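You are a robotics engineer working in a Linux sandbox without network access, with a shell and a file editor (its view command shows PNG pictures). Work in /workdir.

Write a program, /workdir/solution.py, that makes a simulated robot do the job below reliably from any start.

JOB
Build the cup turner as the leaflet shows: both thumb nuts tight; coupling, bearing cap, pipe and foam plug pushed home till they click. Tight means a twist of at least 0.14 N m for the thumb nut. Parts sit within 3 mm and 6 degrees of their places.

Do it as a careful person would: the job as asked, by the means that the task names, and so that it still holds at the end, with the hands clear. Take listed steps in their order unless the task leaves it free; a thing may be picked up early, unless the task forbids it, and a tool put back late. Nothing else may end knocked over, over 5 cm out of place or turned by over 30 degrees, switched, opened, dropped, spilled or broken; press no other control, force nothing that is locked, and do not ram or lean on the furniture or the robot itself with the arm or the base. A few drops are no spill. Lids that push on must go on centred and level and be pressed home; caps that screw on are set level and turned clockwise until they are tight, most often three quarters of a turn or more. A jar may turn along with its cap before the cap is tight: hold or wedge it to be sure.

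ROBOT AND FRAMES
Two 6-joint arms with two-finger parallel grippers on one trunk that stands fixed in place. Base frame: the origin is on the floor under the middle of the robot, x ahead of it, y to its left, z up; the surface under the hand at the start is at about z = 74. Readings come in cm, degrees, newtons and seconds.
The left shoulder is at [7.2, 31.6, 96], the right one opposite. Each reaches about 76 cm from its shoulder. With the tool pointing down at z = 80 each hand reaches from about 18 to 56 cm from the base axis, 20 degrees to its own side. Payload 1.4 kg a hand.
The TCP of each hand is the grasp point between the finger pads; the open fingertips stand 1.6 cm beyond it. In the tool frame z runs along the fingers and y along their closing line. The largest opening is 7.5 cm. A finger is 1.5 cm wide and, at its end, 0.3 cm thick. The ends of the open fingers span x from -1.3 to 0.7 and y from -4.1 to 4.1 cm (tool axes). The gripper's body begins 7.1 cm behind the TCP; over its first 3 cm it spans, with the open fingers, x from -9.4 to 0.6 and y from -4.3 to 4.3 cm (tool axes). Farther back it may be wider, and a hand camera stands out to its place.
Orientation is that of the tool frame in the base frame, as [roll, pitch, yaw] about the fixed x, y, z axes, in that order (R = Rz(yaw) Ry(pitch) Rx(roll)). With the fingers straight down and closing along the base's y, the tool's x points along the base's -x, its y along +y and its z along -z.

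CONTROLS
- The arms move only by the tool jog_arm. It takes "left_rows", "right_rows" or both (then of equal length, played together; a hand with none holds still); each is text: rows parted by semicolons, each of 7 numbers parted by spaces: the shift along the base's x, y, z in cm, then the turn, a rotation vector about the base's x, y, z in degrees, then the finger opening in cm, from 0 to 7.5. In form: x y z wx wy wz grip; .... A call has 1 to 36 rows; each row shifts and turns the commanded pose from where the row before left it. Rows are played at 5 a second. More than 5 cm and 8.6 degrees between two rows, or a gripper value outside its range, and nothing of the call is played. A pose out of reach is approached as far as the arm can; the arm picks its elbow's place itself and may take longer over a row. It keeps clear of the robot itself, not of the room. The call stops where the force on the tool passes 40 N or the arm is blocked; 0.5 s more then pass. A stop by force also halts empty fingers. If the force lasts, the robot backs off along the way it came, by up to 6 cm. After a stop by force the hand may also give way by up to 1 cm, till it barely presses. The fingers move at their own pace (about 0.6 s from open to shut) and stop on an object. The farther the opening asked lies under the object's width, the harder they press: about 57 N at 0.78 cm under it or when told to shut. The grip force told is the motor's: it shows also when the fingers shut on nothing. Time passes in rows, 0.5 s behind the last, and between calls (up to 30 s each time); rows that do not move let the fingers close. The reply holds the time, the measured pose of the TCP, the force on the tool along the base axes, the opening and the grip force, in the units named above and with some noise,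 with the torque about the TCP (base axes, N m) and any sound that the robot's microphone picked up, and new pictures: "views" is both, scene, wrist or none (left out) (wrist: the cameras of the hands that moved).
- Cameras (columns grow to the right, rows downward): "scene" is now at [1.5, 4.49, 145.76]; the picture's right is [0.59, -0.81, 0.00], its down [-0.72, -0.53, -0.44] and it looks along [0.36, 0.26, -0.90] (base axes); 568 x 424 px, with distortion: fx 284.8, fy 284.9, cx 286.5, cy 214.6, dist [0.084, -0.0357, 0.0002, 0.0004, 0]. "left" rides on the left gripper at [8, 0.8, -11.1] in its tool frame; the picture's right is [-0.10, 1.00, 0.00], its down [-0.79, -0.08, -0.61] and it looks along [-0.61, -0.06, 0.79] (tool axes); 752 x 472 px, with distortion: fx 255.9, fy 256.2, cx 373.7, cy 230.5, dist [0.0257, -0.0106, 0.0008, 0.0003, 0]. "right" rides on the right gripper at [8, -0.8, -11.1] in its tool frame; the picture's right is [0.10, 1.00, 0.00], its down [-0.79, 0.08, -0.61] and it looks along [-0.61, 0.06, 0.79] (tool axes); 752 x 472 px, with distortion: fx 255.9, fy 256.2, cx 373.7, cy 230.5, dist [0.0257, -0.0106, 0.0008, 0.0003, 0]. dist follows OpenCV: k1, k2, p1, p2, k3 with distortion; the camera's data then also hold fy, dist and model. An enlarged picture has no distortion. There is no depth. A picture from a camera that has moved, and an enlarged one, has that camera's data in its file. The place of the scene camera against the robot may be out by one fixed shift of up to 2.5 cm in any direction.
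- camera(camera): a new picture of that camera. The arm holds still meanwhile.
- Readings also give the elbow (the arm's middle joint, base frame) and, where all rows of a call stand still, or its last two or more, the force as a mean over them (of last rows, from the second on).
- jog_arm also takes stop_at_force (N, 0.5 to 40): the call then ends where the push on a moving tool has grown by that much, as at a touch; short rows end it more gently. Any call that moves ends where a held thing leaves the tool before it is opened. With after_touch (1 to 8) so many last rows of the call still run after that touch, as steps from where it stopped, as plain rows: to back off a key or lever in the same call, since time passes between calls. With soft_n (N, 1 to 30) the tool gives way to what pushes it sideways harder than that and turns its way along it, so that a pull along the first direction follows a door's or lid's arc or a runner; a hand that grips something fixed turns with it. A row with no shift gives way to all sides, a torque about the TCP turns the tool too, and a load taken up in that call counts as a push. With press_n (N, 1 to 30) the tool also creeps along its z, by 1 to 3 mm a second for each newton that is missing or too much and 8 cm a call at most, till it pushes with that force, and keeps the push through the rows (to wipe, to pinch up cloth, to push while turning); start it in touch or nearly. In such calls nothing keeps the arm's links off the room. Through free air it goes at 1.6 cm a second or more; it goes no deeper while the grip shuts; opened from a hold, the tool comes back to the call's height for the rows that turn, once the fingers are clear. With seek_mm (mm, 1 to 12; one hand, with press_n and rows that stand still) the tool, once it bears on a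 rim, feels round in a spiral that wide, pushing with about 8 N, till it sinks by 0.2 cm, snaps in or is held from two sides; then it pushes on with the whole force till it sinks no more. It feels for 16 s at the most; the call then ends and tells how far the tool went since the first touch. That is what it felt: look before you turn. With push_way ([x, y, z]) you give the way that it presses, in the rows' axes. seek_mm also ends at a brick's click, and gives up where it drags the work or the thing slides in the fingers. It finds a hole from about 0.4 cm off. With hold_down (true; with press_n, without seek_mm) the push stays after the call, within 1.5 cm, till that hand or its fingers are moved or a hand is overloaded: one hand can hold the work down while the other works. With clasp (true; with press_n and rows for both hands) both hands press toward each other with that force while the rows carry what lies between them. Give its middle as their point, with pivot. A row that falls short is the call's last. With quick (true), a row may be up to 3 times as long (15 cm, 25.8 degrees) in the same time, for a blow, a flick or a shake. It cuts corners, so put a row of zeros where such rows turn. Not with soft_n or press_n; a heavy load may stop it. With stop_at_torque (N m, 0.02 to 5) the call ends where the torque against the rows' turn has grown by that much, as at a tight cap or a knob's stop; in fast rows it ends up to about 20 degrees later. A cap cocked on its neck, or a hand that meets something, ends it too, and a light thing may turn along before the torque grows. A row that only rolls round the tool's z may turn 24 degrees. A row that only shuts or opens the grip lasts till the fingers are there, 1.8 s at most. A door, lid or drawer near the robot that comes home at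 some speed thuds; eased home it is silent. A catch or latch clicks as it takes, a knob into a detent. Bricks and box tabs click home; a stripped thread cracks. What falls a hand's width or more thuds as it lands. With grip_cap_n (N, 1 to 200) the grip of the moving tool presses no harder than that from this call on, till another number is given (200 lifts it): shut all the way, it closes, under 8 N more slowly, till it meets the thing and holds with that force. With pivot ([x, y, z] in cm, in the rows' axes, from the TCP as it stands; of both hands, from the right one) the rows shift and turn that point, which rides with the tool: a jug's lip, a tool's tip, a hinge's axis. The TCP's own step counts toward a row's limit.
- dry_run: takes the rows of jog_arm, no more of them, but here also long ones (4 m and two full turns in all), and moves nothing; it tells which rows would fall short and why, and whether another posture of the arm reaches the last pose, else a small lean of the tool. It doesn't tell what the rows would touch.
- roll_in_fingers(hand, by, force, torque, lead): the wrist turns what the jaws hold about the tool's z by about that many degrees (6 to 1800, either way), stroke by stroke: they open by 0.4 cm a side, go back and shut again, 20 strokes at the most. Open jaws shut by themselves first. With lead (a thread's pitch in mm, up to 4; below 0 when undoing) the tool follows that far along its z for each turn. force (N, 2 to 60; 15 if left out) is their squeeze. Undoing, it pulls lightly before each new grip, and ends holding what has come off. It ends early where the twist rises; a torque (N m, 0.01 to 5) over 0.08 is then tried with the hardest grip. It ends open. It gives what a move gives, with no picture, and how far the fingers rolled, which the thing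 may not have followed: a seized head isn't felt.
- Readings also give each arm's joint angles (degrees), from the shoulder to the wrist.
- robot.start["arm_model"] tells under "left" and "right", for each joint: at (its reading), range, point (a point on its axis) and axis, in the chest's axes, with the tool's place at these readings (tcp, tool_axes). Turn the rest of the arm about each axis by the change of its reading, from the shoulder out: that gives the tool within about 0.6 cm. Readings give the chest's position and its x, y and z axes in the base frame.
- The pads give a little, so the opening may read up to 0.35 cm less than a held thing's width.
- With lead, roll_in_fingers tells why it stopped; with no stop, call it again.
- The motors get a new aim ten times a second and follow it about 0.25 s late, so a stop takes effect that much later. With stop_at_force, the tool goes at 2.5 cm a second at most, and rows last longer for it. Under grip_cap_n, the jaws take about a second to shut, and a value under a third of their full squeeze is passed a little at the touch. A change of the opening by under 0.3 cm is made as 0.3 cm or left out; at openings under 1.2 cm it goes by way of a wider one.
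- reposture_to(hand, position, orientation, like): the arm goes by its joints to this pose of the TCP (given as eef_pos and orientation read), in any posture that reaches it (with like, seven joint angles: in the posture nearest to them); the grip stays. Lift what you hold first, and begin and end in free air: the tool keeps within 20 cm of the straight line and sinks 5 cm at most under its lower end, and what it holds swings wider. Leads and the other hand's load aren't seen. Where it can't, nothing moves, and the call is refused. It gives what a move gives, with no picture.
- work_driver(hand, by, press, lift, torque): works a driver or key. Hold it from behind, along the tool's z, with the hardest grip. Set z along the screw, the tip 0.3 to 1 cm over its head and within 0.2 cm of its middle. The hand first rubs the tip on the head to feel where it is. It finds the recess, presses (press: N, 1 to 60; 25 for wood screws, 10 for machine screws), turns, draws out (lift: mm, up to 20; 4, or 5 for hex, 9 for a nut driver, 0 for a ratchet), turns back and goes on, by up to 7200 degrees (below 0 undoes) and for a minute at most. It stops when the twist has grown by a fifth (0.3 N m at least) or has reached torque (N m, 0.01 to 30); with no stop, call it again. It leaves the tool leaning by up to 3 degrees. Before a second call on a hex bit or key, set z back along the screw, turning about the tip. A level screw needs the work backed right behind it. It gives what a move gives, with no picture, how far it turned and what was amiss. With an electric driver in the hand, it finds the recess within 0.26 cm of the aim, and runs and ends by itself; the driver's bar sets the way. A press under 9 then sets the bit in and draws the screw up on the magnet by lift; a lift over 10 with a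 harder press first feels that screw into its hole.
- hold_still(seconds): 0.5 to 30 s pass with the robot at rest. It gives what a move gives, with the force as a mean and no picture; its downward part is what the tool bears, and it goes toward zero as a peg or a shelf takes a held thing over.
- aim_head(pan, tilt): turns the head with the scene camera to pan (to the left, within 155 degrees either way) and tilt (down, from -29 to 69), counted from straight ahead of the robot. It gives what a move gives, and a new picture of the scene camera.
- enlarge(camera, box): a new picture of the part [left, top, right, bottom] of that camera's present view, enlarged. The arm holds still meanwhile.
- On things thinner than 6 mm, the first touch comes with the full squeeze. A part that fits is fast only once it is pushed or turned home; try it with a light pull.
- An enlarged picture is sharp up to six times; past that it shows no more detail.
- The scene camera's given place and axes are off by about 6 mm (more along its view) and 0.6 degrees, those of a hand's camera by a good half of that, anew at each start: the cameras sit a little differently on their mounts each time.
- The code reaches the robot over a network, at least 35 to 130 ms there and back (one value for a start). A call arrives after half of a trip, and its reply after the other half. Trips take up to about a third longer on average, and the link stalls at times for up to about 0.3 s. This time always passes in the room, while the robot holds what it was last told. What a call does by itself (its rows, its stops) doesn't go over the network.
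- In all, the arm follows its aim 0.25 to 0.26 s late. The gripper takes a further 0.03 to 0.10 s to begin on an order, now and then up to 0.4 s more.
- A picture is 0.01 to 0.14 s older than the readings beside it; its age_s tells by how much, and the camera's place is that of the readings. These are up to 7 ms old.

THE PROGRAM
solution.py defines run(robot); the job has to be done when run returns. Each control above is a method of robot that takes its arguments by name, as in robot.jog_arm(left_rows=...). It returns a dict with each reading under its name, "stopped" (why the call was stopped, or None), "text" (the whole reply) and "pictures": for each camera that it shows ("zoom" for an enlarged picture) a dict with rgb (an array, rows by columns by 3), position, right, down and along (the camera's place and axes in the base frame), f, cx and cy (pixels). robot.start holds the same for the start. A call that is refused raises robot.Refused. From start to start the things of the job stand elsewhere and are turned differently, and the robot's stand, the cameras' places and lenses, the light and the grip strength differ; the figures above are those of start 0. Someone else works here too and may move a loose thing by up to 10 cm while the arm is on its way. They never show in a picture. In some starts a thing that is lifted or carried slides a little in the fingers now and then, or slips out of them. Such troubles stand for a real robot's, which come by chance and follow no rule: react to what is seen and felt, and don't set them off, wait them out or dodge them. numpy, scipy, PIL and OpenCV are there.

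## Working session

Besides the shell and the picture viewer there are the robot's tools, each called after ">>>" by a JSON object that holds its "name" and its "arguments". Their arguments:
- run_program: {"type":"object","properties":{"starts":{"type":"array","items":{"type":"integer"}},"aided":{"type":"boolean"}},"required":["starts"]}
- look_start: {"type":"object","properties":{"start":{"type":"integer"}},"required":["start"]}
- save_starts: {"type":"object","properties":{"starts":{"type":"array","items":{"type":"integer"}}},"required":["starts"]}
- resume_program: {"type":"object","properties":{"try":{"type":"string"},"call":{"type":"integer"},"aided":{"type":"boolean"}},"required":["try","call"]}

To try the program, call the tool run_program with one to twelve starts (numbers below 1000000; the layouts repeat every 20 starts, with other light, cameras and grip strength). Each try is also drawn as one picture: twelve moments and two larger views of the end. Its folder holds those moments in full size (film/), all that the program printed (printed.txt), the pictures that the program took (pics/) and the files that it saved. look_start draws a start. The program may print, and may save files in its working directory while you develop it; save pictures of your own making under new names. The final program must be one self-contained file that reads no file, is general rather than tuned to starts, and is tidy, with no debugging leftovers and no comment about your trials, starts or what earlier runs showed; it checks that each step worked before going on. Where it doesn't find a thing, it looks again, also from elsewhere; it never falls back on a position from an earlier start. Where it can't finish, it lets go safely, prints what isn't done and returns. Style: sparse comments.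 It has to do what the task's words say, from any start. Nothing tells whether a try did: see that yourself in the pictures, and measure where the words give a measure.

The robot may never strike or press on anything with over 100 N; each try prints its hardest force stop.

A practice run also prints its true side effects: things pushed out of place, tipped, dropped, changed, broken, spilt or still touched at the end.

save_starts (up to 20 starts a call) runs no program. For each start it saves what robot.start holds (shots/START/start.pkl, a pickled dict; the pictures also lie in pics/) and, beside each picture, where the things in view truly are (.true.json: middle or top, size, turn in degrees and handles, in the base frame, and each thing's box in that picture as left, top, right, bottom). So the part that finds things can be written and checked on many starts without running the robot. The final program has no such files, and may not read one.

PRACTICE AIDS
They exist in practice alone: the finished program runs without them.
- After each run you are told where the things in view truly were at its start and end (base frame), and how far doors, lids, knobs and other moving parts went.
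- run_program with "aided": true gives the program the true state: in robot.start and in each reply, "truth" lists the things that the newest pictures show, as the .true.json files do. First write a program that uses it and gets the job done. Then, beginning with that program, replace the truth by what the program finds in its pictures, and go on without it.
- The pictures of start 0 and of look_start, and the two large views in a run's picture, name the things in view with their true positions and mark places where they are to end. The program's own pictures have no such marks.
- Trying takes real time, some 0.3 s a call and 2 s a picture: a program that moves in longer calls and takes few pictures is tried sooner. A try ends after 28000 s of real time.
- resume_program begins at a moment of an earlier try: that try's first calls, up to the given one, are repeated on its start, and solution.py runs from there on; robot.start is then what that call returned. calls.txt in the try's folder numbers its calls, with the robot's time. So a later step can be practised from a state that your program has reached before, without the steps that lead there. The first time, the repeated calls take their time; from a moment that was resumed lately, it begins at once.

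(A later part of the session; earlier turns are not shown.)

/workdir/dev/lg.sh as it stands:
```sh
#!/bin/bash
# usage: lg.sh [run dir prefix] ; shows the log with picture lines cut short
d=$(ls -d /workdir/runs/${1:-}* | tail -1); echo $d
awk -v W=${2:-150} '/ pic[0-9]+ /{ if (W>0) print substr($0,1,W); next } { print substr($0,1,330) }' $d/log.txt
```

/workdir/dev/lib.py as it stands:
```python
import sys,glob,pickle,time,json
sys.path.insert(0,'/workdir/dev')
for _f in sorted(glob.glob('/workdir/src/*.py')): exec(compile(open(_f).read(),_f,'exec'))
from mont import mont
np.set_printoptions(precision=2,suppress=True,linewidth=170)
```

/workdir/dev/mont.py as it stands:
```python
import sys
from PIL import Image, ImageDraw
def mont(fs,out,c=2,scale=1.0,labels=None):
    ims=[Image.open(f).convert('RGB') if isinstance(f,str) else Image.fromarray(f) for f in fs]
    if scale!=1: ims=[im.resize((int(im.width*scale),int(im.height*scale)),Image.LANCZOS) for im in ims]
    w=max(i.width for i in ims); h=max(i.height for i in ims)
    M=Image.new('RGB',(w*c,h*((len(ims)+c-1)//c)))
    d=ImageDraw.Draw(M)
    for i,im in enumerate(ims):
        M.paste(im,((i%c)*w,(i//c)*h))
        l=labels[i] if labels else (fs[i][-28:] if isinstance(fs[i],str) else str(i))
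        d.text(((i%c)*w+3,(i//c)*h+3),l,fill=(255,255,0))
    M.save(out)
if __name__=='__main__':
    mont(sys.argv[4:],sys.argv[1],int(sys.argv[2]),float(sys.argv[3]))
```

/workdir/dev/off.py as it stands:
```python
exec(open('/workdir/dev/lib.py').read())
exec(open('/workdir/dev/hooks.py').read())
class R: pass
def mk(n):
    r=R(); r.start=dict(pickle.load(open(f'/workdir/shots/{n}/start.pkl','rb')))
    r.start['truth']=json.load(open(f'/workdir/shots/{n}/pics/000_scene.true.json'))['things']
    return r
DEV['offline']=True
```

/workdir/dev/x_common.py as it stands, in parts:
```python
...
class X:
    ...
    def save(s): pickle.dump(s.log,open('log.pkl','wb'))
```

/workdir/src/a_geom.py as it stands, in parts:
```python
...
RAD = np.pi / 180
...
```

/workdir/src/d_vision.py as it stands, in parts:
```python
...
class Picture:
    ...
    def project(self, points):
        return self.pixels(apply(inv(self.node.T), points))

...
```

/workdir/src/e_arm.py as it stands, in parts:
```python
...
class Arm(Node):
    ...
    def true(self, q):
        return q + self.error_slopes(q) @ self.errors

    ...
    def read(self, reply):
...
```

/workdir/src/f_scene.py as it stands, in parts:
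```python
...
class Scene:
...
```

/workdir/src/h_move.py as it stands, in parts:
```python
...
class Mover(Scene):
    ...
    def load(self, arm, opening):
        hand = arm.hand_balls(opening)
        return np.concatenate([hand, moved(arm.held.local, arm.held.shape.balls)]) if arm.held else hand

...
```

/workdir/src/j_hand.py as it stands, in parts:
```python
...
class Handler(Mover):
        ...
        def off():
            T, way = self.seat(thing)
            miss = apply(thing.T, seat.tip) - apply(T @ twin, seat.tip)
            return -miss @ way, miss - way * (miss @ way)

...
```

>>> {"name": "run_program", "arguments": {"starts": [1,7,8,11], "aided": true}}

```text
start 1: the program ran to its end; ended at 41 s after 24 calls; force stops 0; side effects: none; picture: runs/024_start1/film.png
truly, at the start (base frame, cm): turner base middle [35.1, 9.2, 75.0], turned 97.0 degrees; motor upright middle [36.1, 50.1, 81.0], turned -95.0 degrees; pipe upright middle [35.5, 43.1, 80.0], turned -95.0 degrees; drip tray middle [24.1, -20.1, 76.7], turned 77.0 degrees; geared motor middle [34.8, 35.0, 79.0], turned 88.0 degrees; clamp bar middle [24.3, 54.6, 76.4], turned -114.0 degrees; bearing bush middle [35.0, -30.5, 77.6], turned -128.0 degrees; thumb nut middle [19.4, 37.3, 76.4], turned -43.0 degrees; thumb nut middle [34.9, 27.5, 74.6], turned 82.0 degrees; shaft coupling middle [34.3, -23.5, 77.1], turned 96.0 degrees; bearing cap middle [20.8, 45.5, 76.4], turned 82.0 degrees; banded pipe middle [42.2, -21.2, 76.8], turned -128.0 degrees; green foam plug middle [33.6, -15.3, 78.6], turned -85.0 degrees; motor parts board middle [29.4, 42.6, 75.4], turned -95.0 degrees; pipe parts board middle [32.7, -22.1, 75.0], turned -85.0 degrees; purple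 t-shirt middle [35.1, -59.0, 76.8], its own corners (two of the hem, then the upper outer ends) [[33.3, -65.3, 74.2], [42.0, -62.4, 74.2], [44.7, -59.4, 74.1], [26.9, -63.4, 74.1]], the middle of its top edge [37.2, -49.0, 74.2], 20% lying open
truly, at the end (base frame, cm): turner base middle [35.1, 9.2, 75.0], turned 97.0 degrees; motor upright middle [36.1, 50.1, 81.0], turned -95.0 degrees; drip tray middle [24.1, -20.1, 76.7], turned 77.0 degrees; geared motor middle [34.8, 35.0, 79.0], turned 88.0 degrees; clamp bar middle [24.3, 54.6, 76.4], turned -114.0 degrees; bearing bush middle [35.0, -30.5, 77.6], turned -128.0 degrees; thumb nut middle [34.9, 27.5, 74.6], turned 82.0 degrees; shaft coupling middle [34.3, -23.5, 77.1], turned 96.0 degrees; banded pipe middle [42.2, -21.2, 76.8], turned -128.0 degrees; green foam plug middle [33.6, -15.3, 78.6], turned -85.0 degrees; cup turner leaflet middle [64.2, 9.1, 87.3], turned -83.0 degrees; pipe parts board middle [32.7, -22.1, 75.0], turned -85.0 degrees; motor parts board middle [29.4, 42.6, 75.4], turned -95.0 degrees; purple t-shirt middle [35.1, -59.0, 76.8], its own corners (two of the hem, then the upper outer ends) [[33.3, -65.3, 74.2], [42.0, -62.4, 74.2], [44.7, -59.4, 74.1], [26.9, -63.4, 74.1]], the middle of its top edge [37.2, -49.0, 74.2], 20% lying open
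done 31s real, cpu 6

start 7: the program ran to its end; ended at 41 s after 24 calls; force stops 0; side effects: none; picture: runs/024_start7/film.png
truly, at the start (base frame, cm): turner base middle [34.7, 21.7, 75.0], turned 125.0 degrees; motor upright middle [42.5, 59.0, 81.0], turned -90.0 degrees; pipe upright middle [42.5, 52.0, 80.0], turned -90.0 degrees; drip tray middle [30.8, -8.7, 76.7], turned -99.0 degrees; geared motor middle [42.5, 43.9, 79.0], turned 95.0 degrees; clamp bar middle [26.9, 60.1, 76.4], turned -96.0 degrees; bearing bush middle [39.4, -18.7, 77.6], turned 169.0 degrees; thumb nut middle [33.4, 50.0, 76.4], turned 55.0 degrees; thumb nut middle [40.8, 37.0, 74.6], turned 178.0 degrees; shaft coupling middle [40.5, -11.8, 77.1], turned 81.0 degrees; bearing cap middle [31.8, 55.0, 76.4], turned 16.0 degrees; banded pipe middle [48.6, -11.6, 76.8], turned 169.0 degrees; green foam plug middle [41.8, -3.7, 78.6], turned -99.0 degrees; motor parts board middle [36.5, 51.0, 75.4], turned -90.0 degrees; pipe parts board middle [39.2, -10.1, 75.0], turned -99.0 degrees; purple t-shirt middle [40.1, -49.0, 76.8], its own corners (two of the hem, then the upper outer ends) [[38.3, -55.3, 74.2], [47.0, -52.4, 74.2], [49.7, -49.4, 74.1], [31.9, -53.4, 74.1]], the middle of its top edge [42.2, -39.0, 74.2], 20% lying open
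truly, at the end (base frame, cm): turner base middle [34.7, 21.7, 75.0], turned 125.0 degrees; pipe upright middle [42.5, 52.0, 80.0], turned -90.0 degrees; drip tray middle [30.8, -8.7, 76.7], turned -99.0 degrees; geared motor middle [42.5, 43.9, 79.0], turned 95.0 degrees; clamp bar middle [26.9, 60.1, 76.4], turned -96.0 degrees; bearing bush middle [39.4, -18.7, 77.6], turned 169.0 degrees; thumb nut middle [40.8, 37.0, 74.6], turned 178.0 degrees; shaft coupling middle [40.5, -11.8, 77.1], turned 81.0 degrees; banded pipe middle [48.6, -11.6, 76.8], turned 169.0 degrees; green foam plug middle [41.8, -3.7, 78.6], turned -99.0 degrees; pipe parts board middle [39.2, -10.1, 75.0], turned -99.0 degrees; motor parts board middle [36.5, 51.0, 75.4], turned -90.0 degrees; cup turner leaflet middle [67.4, 18.5, 87.3], turned -90.0 degrees; purple t-shirt middle [40.1, -49.0, 76.8], its own corners (two of the hem, then the upper outer ends) [[38.3, -55.3, 74.2], [47.0, -52.4, 74.2], [49.7, -49.4, 74.1], [31.9, -53.4, 74.1]], the middle of its top edge [42.2, -39.0, 74.2], 20% lying open
done 31s real, cpu 5

start 8: the program ran to its end; ended at 43 s after 22 calls; force stops 0; side effects: none; picture: runs/024_start8/film.png
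truly, at the start (base frame, cm): turner base middle [36.4, 18.2, 75.0], turned -172.0 degrees; motor upright middle [45.6, 50.1, 81.0], turned -100.0 degrees; pipe upright middle [44.4, 43.2, 80.0], turned -100.0 degrees; drip tray middle [30.1, -17.2, 76.7], turned -120.0 degrees; geared motor middle [43.0, 35.2, 79.0], turned 85.0 degrees; clamp bar middle [25.9, 55.0, 76.4], turned -114.0 degrees; bearing bush middle [38.2, -23.4, 77.6], turned 127.0 degrees; thumb nut middle [56.3, 43.4, 74.6], turned 150.0 degrees; thumb nut middle [24.1, 32.0, 74.6], turned 56.0 degrees; shaft coupling middle [39.1, -16.5, 77.1], turned 83.0 degrees; bearing cap middle [29.9, 42.7, 76.4], turned -81.0 degrees; banded pipe middle [47.2, -16.0, 76.8], turned 127.0 degrees; green foam plug middle [40.2, -8.4, 78.6], turned -98.0 degrees; pipe parts board middle [37.8, -14.8, 75.0], turned -97.0 degrees; motor parts board middle [38.3, 43.2, 75.4], turned -100.0 degrees; purple t-shirt middle [40.1, -54.0, 76.8], its own corners (two of the hem, then the upper outer ends) [[38.3, -60.3, 74.2], [47.0, -57.4, 74.2], [49.7, -54.4, 74.1], [31.9, -58.4, 74.1]], the middle of its top edge [42.2, -44.0, 74.2], 20% lying open
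truly, at the end (base frame, cm): turner base middle [36.3, 18.0, 76.0], turned -90.0 degrees; pipe upright middle [44.4, 43.2, 80.0], turned -100.0 degrees; drip tray middle [30.1, -17.2, 76.7], turned -120.0 degrees; geared motor middle [43.0, 35.2, 79.0], turned 87.0 degrees; clamp bar middle [25.9, 55.0, 76.4], turned -114.0 degrees; bearing bush middle [38.2, -23.4, 77.6], turned 127.0 degrees; thumb nut middle [56.3, 43.4, 74.6], turned 150.0 degrees; thumb nut middle [24.1, 32.0, 74.6], turned 56.0 degrees; shaft coupling middle [39.1, -16.5, 77.1], turned 83.0 degrees; bearing cap middle [29.9, 42.7, 76.4], turned -82.0 degrees; banded pipe middle [47.2, -16.0, 76.8], turned 127.0 degrees; green foam plug middle [40.2, -8.4, 78.6], turned -98.0 degrees; motor parts board middle [38.3, 43.2, 75.4], turned -100.0 degrees; cup turner leaflet middle [69.0, 18.5, 87.3], turned -81.0 degrees; pipe parts board middle [37.8, -14.8, 75.0], turned -97.0 degrees; purple t-shirt middle [40.1, -54.0, 76.8], its own corners (two of the hem, then the upper outer ends) [[38.3, -60.3, 74.2], [47.0, -57.4, 74.2], [49.7, -54.4, 74.1], [31.9, -58.4, 74.1]], the middle of its top edge [42.2, -44.0, 74.2], 20% lying open
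done 36s real, cpu 3

start 11: the program ran to its end; ended at 2 s after 1 calls; force stops 0; side effects: none; picture: runs/024_start11/film.png
truly, at the start (base frame, cm): turner base middle [29.3, 9.8, 75.0], turned -11.0 degrees; motor upright middle [40.0, 55.4, 81.0], turned -103.0 degrees; pipe upright middle [38.4, 48.6, 80.0], turned -103.0 degrees; drip tray middle [24.5, -14.7, 76.7], turned 58.0 degrees; geared motor middle [36.6, 40.7, 79.0], turned 82.0 degrees; clamp bar middle [28.0, 46.0, 76.4], turned -20.0 degrees; bearing bush middle [35.0, -24.6, 77.6], turned -159.0 degrees; thumb nut middle [31.3, 58.1, 76.4], turned 86.0 degrees; thumb nut middle [29.0, 31.8, 74.6], turned 121.0 degrees; shaft coupling middle [35.3, -17.5, 77.1], turned 88.0 degrees; bearing cap middle [22.4, 53.1, 76.4], turned 58.0 degrees; banded pipe middle [43.3, -16.4, 76.8], turned -159.0 degrees; green foam plug middle [35.6, -9.4, 78.6], turned -92.0 degrees; motor parts board middle [32.3, 49.0, 75.4], turned -103.0 degrees; pipe parts board middle [33.8, -16.0, 75.0], turned -92.0 degrees; purple t-shirt middle [35.1, -54.0, 76.8], its own corners (two of the hem, then the upper outer ends) [[33.3, -60.3, 74.2], [42.0, -57.4, 74.2], [44.7, -54.4, 74.1], [26.9, -58.4, 74.1]], the middle of its top edge [37.2, -44.0, 74.2], 20% lying open
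truly, at the end (base frame, cm): turner base middle [29.3, 9.8, 75.0], turned -11.0 degrees; motor upright middle [40.0, 55.4, 81.0], turned -103.0 degrees; pipe upright middle [38.4, 48.6, 80.0], turned -103.0 degrees; drip tray middle [24.5, -14.7, 76.7], turned 58.0 degrees; geared motor middle [36.6, 40.7, 79.0], turned 82.0 degrees; clamp bar middle [28.0, 46.0, 76.4], turned -20.0 degrees; bearing bush middle [35.0, -24.6, 77.6], turned -159.0 degrees; thumb nut middle [31.3, 58.1, 76.4], turned 86.0 degrees; thumb nut middle [29.0, 31.8, 74.6], turned 121.0 degrees; shaft coupling middle [35.3, -17.5, 77.1], turned 88.0 degrees; bearing cap middle [22.4, 53.1, 76.4], turned 58.0 degrees; banded pipe middle [43.3, -16.4, 76.8], turned -159.0 degrees; green foam plug middle [35.6, -9.4, 78.6], turned -92.0 degrees; motor parts board middle [32.3, 49.0, 75.4], turned -103.0 degrees; pipe parts board middle [33.8, -16.0, 75.0], turned -92.0 degrees; purple t-shirt middle [35.1, -54.0, 76.8], its own corners (two of the hem, then the upper outer ends) [[33.3, -60.3, 74.2], [42.0, -57.4, 74.2], [44.7, -54.4, 74.1], [26.9, -58.4, 74.1]], the middle of its top edge [37.2, -44.0, 74.2], 20% lying open
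46, in call
    reply = getattr(self.robot, name)(**arguments)
           ~~~~~~~~~~~~^^
Refused: 7.51 is not a number from 0 to 7.5

done 3s real, cpu 2
```

```bash
cd /workdir; for d in runs/024* runs/025*; do [ -d $d ] && dev/lg.sh $(basename $d) 140; done
```

```text
/workdir/runs/024_start11
[0 0s] Traceback (most recent call last):
  File "solution.py", line 1592, in run
    main(robot)
    ~~~~^^^^^^^
  File "solution.py", line 1608, in main
    s.park(s.right)
    ~~~~~~^^^^^^^^^
  File "solution.py", line 1160, in park
    self.travel(arm, goal)
    ~~~~~~~~~~~^^^^^^^^^^^
  File "solution.py", line 1155, in travel
    self.follow(arm, np.concatenate([path, [goal]]))
    ~~~~~~~~~~~^^^^^^^^^^^^^^^^^^^^^^^^^^^^^^^^^^^^^
  File "solution.py", line 1070, in follow
    if self.jog({arm: arm.aims(path)}):
       ~~~~~~~~^^^^^^^^^^^^^^^^^^^^^^^
  File "solution.py", line 1060, in jog
    stopped = self.call('jog_arm', views='none', **texts, **options)['stopped']
              ~~~~~~~~~^^^^^^^^^^^^^^^^^^^^^^^^^^^^^^^^^^^^^^^^^^^^^
  File "solution.py", line 1532, in call
    r = _call(self, name, **k)
  File "solution.py", line 946, in call
    reply = getattr(self.robot, name)(**arguments)
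           ~~~~~~~~~~~~^^
Refused: 7.51 is not a number from 0 to 7.5

/workdir/runs/024_start11
[0 0s] Traceback (most recent call last):
  File "solution.py", line 1592, in run
    main(robot)
    ~~~~^^^^^^^
  File "solution.py", line 1608, in main
    s.park(s.right)
    ~~~~~~^^^^^^^^^
  File "solution.py", line 1160, in park
    self.travel(arm, goal)
    ~~~~~~~~~~~^^^^^^^^^^^
  File "solution.py", line 1155, in travel
    self.follow(arm, np.concatenate([path, [goal]]))
    ~~~~~~~~~~~^^^^^^^^^^^^^^^^^^^^^^^^^^^^^^^^^^^^^
  File "solution.py", line 1070, in follow
    if self.jog({arm: arm.aims(path)}):
       ~~~~~~~~^^^^^^^^^^^^^^^^^^^^^^^
  File "solution.py", line 1060, in jog
    stopped = self.call('jog_arm', views='none', **texts, **options)['stopped']
              ~~~~~~~~~^^^^^^^^^^^^^^^^^^^^^^^^^^^^^^^^^^^^^^^^^^^^^
  File "solution.py", line 1532, in call
    r = _call(self, name, **k)
  File "solution.py", line 946, in call
    reply = getattr(self.robot, name)(**arguments)
           ~~~~~~~~~~~~^^
Refused: 7.51 is not a number from 0 to 7.5

/workdir/runs/024_start7
[1 9s] 145.00 -5.43
[1 9s] -215.00 -58.53
[1 9s] 145.00 -57.57
[1 9s] -215.00 -40.00
[2 16s]     jog_arm left hand out of reach, approached as far as the arm can: row 31 (row 31: joint 6 at its end (1 is at the shoulder); short by 0.9 cm and 4.0 degrees)
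[3 16s]   pic1 left x1.0 1.9s L:0.68/129 base:0.66/464(0.54) MB:0.79/164(0.73) PB:0.83/117(1.35) tray:0.61/73(1.21) bush:0.56/80(1.55) foam:
[4 19s]     jog_arm left hand out of reach, approached as far as the arm can: row 2 (row 2: joint 6 at its end (1 is at the shoulder); short by 0.8 cm and 2.0 degrees)
[5 19s]   pic2 left x2.5 0.1s base:0.77/466(0.01) L:0.72/229
[6 20s]     jog_arm left hand out of reach, approached as far as the arm can: row 1 (row 1: joint 6 at its end (1 is at the shoulder); short by 3.2 cm and 6.0 degrees)
[7 20s]     jog_arm left hand out of reach, approached as far as the arm can: row 1 (row 1: joint 6 at its end (1 is at the shoulder); short by 2.5 cm and 4.0 degrees)
[8 21s]     jog_arm left hand out of reach, approached as far as the arm can: row 1 (row 1: joint 6 at its end (1 is at the shoulder); short by 0.9 cm and 2.0 degrees)
[9 22s]     jog_arm left hand out of reach, approached as far as the arm can: row 1 (row 1: joint 6 at its end (1 is at the shoulder); short by 0.6 cm and 1.0 degrees)
[10 23s]     jog_arm left hand out of reach, approached as far as the arm can: row 2 (row 2: joint 6 at its end (1 is at the shoulder); short by 1.6 cm and 4.0 degrees)
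[10 23s] [-1.27 -0.42  0.48  1.28  3.77  3.68] [-0.3  1.4  8.9]
[11 24s] 0.00 [-0.71 -0.89  0.36  0.33  2.43  3.24]
[12 24s]   pic3 left x1.9 0.4s base:0.71/479(0.14) PB:0.87/23(0.17)
[15 28s] [-0.33 -0.8   0.7   0.86  1.55  3.3 ] [-0.3  1.  -0.8] [-0.02 -0.04 -0.02] 0.00 ((base (34.70 21.70 75.00) 125.00 0))
[16 29s]     jog_arm left hand out of reach, approached as far as the arm can: row 1 (row 1: joint 6 at its end (1 is at the shoulder); short by 1.4 cm and 5.0 degrees)
[19 31s] [  -0.42    1.78    1.37   -0.53    0.54 -127.39] [-1.7  1.  -0.5] [-0.02 -0.04 -0.01] 0.00 ((base (34.70 21.70 75.00) 125.00 0))
[24 41s] ((base (34.70 21.70 75.00) 125.00 0))
/workdir/runs/024_start8
[1 8s] 82.00 48.12
[1 8s] -278.00 -61.41
[1 8s] 82.00 -59.67
[1 8s] -278.00 -34.87
[3 12s]   pic1 left x1.0 0.9s L:0.72/137 base:0.73/497(0.85)
[5 14s]   pic2 left x2.4 0.2s base:0.76/321(0.05) L:0.66/275
[8 21s] [-0.33  0.   -0.12 -0.2   0.96 -0.18] [ 0.3 -0.4  2.4]
[9 22s] 2.76 [-0.13 -0.05 -0.09 -0.24  0.35 -0.18]
[10 22s]   pic3 left x2.3 0.1s base:0.71/304(0.14) L:0.62/278
[13 26s] [-0.06  0.13  0.09  0.26  0.23  0.05] [ 0.1  0.2 -5.4] [-0.02  0.02 -0.01] 2.76 ((base (36.20 18.20 78.10) -172.00 0))
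[17 36s] [ 0.3  -0.31  0.56  0.32  0.29 -0.05] [ 0.3 -0.3 -2.8] [-0.03 -0.03 -0.05] 2.76 ((base (36.70 17.60 78.70) -90.00 1))
[22 43s] ((base (36.30 18.00 76.00) -90.00 4))
```

```bash
cd /workdir; cat > /tmp/a.py <<'EOF'
exec(open('/workdir/dev/off.py').read())
ims=[]
for n in range(20):
    r=mk(n); tr={}
    for f in glob.glob(f'shots/{n}/pics/*.true.json'):
        for t in json.load(open(f))['things']: tr[t['name']+str(t['centre'])]=t
    g=lambda k:[t for t in tr.values() if k in t['name']]
    def near(t): 
        a=t['yaw']*RAD; return t['centre'][0]-abs(np.cos(a))*t['size'][0]/2-abs(np.sin(a))*t['size'][1]/2
    print(n,'shirt',[t['centre'][:2] for t in g('shirt')],'near: base %.1f MB %.1f PB %.1f'%(near(g('base')[0]),near(g('motor parts')[0]),near(g('pipe parts')[0])),'gap %.1f'%(g('motor parts')[0]['centre'][1]-g('pipe parts')[0]['centre'][1]-24), 'nuts',[(t['centre'],t['tilt']) for t in g('nut')])
    s=Scene(r); p=s.lenses['scene']
    xs,ys=np.meshgrid(np.arange(70,0,-.25),np.arange(90,-50,-.25),indexing='ij')
    px=p.project(np.stack([xs,ys,0*xs+74],-1)).astype(np.float32)
    im=cv2.remap(p.rgb,px,None,cv2.INTER_LINEAR)
    for x in range(10,70,10): im[(70-x)*4,::4]=(255,255,0)
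    Image.fromarray(im).save(f'/tmp/top{n}.png'); ims.append(f'/tmp/top{n}.png')
mont('/tmp/m.png',4,0.85,ims) if 0 else os.system('python dev/mont.py /tmp/m.png 4 0.85 '+' '.join(ims))
EOF
python /tmp/a.py
```

```text
0 shirt [[35.1, -39.0]] near: base 26.5 MB 17.2 PB 16.1 gap 38.5 nuts [([31.1, 59.6, 76.4], 0), ([29.8, 47.2, 74.6], 0)]
1 shirt [[35.1, -59.0]] near: base 27.3 MB 14.4 PB 17.7 gap 40.7 nuts [([19.4, 37.3, 76.4], 0), ([34.9, 27.5, 74.6], 0)]
2 shirt [] near: base 43.6 MB 29.7 PB 29.4 gap 38.3 nuts [([45.2, 40.5, 76.4], 0), ([37.3, 31.2, 75.0], 59)]
3 shirt [[35.1, -49.0]] near: base 19.9 MB 13.7 PB 18.6 gap 40.3 nuts [([25.7, 50.4, 76.4], 0), ([30.0, 37.3, 74.6], 0)]
4 shirt [[35.1, -39.0]] near: base 18.3 MB 16.7 PB 14.6 gap 39.5 nuts [([36.3, 59.6, 76.4], 0), ([23.4, 45.8, 74.6], 0)]
5 shirt [[35.1, -49.0]] near: base 26.5 MB 18.9 PB 16.1 gap 37.4 nuts [([21.1, 50.0, 76.4], 0), ([31.8, 37.0, 74.6], 0)]
6 shirt [[45.1, -44.0]] near: base 28.4 MB 25.3 PB 27.9 gap 39.3 nuts [([57.3, 63.6, 76.4], 0), ([27.6, 45.7, 74.6], 180)]
7 shirt [[40.1, -49.0]] near: base 21.2 MB 22.5 PB 23.5 gap 37.1 nuts [([33.4, 50.0, 76.4], 0), ([40.8, 37.0, 74.6], 0)]
8 shirt [[40.1, -54.0]] near: base 20.7 MB 22.4 PB 22.4 gap 34.0 nuts [([56.3, 43.4, 74.6], 180), ([24.1, 32.0, 74.6], 0)]
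9 shirt [[35.1, -44.0]] near: base 30.6 MB 16.1 PB 20.0 gap 37.3 nuts [([25.3, 65.3, 76.4], 0), ([34.3, 43.5, 75.1], 90)]
10 shirt [] near: base 33.6 MB 30.6 PB 30.1 gap 38.3 nuts [([29.8, 47.8, 74.6], 0), ([56.7, 26.6, 74.6], 0)]
11 shirt [[35.1, -54.0]] near: base 13.4 MB 16.0 PB 19.4 gap 41.0 nuts [([31.3, 58.1, 76.4], 0), ([29.0, 31.8, 74.6], 0)]
12 shirt [[40.1, -49.0]] near: base 32.3 MB 23.0 PB 24.9 gap 38.2 nuts [([35.6, 49.0, 76.4], 0), ([26.4, 35.7, 74.6], 0)]
13 shirt [] near: base 34.2 MB 30.3 PB 28.5 gap 40.0 nuts [([34.0, 57.3, 76.4], 0), ([36.8, 34.6, 74.6], 0)]
14 shirt [[45.1, -39.0]] near: base 29.2 MB 23.9 PB 24.2 gap 37.4 nuts [([35.0, 58.7, 76.4], 0), ([32.9, 48.1, 76.4], 0)]
15 shirt [[45.1, -49.0]] near: base 25.5 MB 27.3 PB 29.9 gap 33.5 nuts [([39.8, 36.9, 76.4], 0), ([34.6, 31.8, 75.1], 90)]
16 shirt [[40.1, -59.0]] near: base 34.3 MB 25.1 PB 22.5 gap 39.5 nuts [([31.9, 46.5, 76.4], 0), ([28.8, 26.8, 74.6], 0)]
17 shirt [] near: base 26.4 MB 24.0 PB 23.9 gap 36.4 nuts [([22.7, 56.0, 74.6], 180), ([44.1, 46.6, 74.6], 0)]
18 shirt [[35.1, -44.0]] near: base 31.4 MB 18.6 PB 17.3 gap 37.9 nuts [([31.5, 56.9, 76.4], 0), ([28.3, 42.6, 74.6], 0)]
19 shirt [] near: base 19.3 MB 24.6 PB 18.3 gap 35.2 nuts [([33.6, 47.8, 76.4], 0), ([26.0, 40.3, 76.4], 0)]
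```

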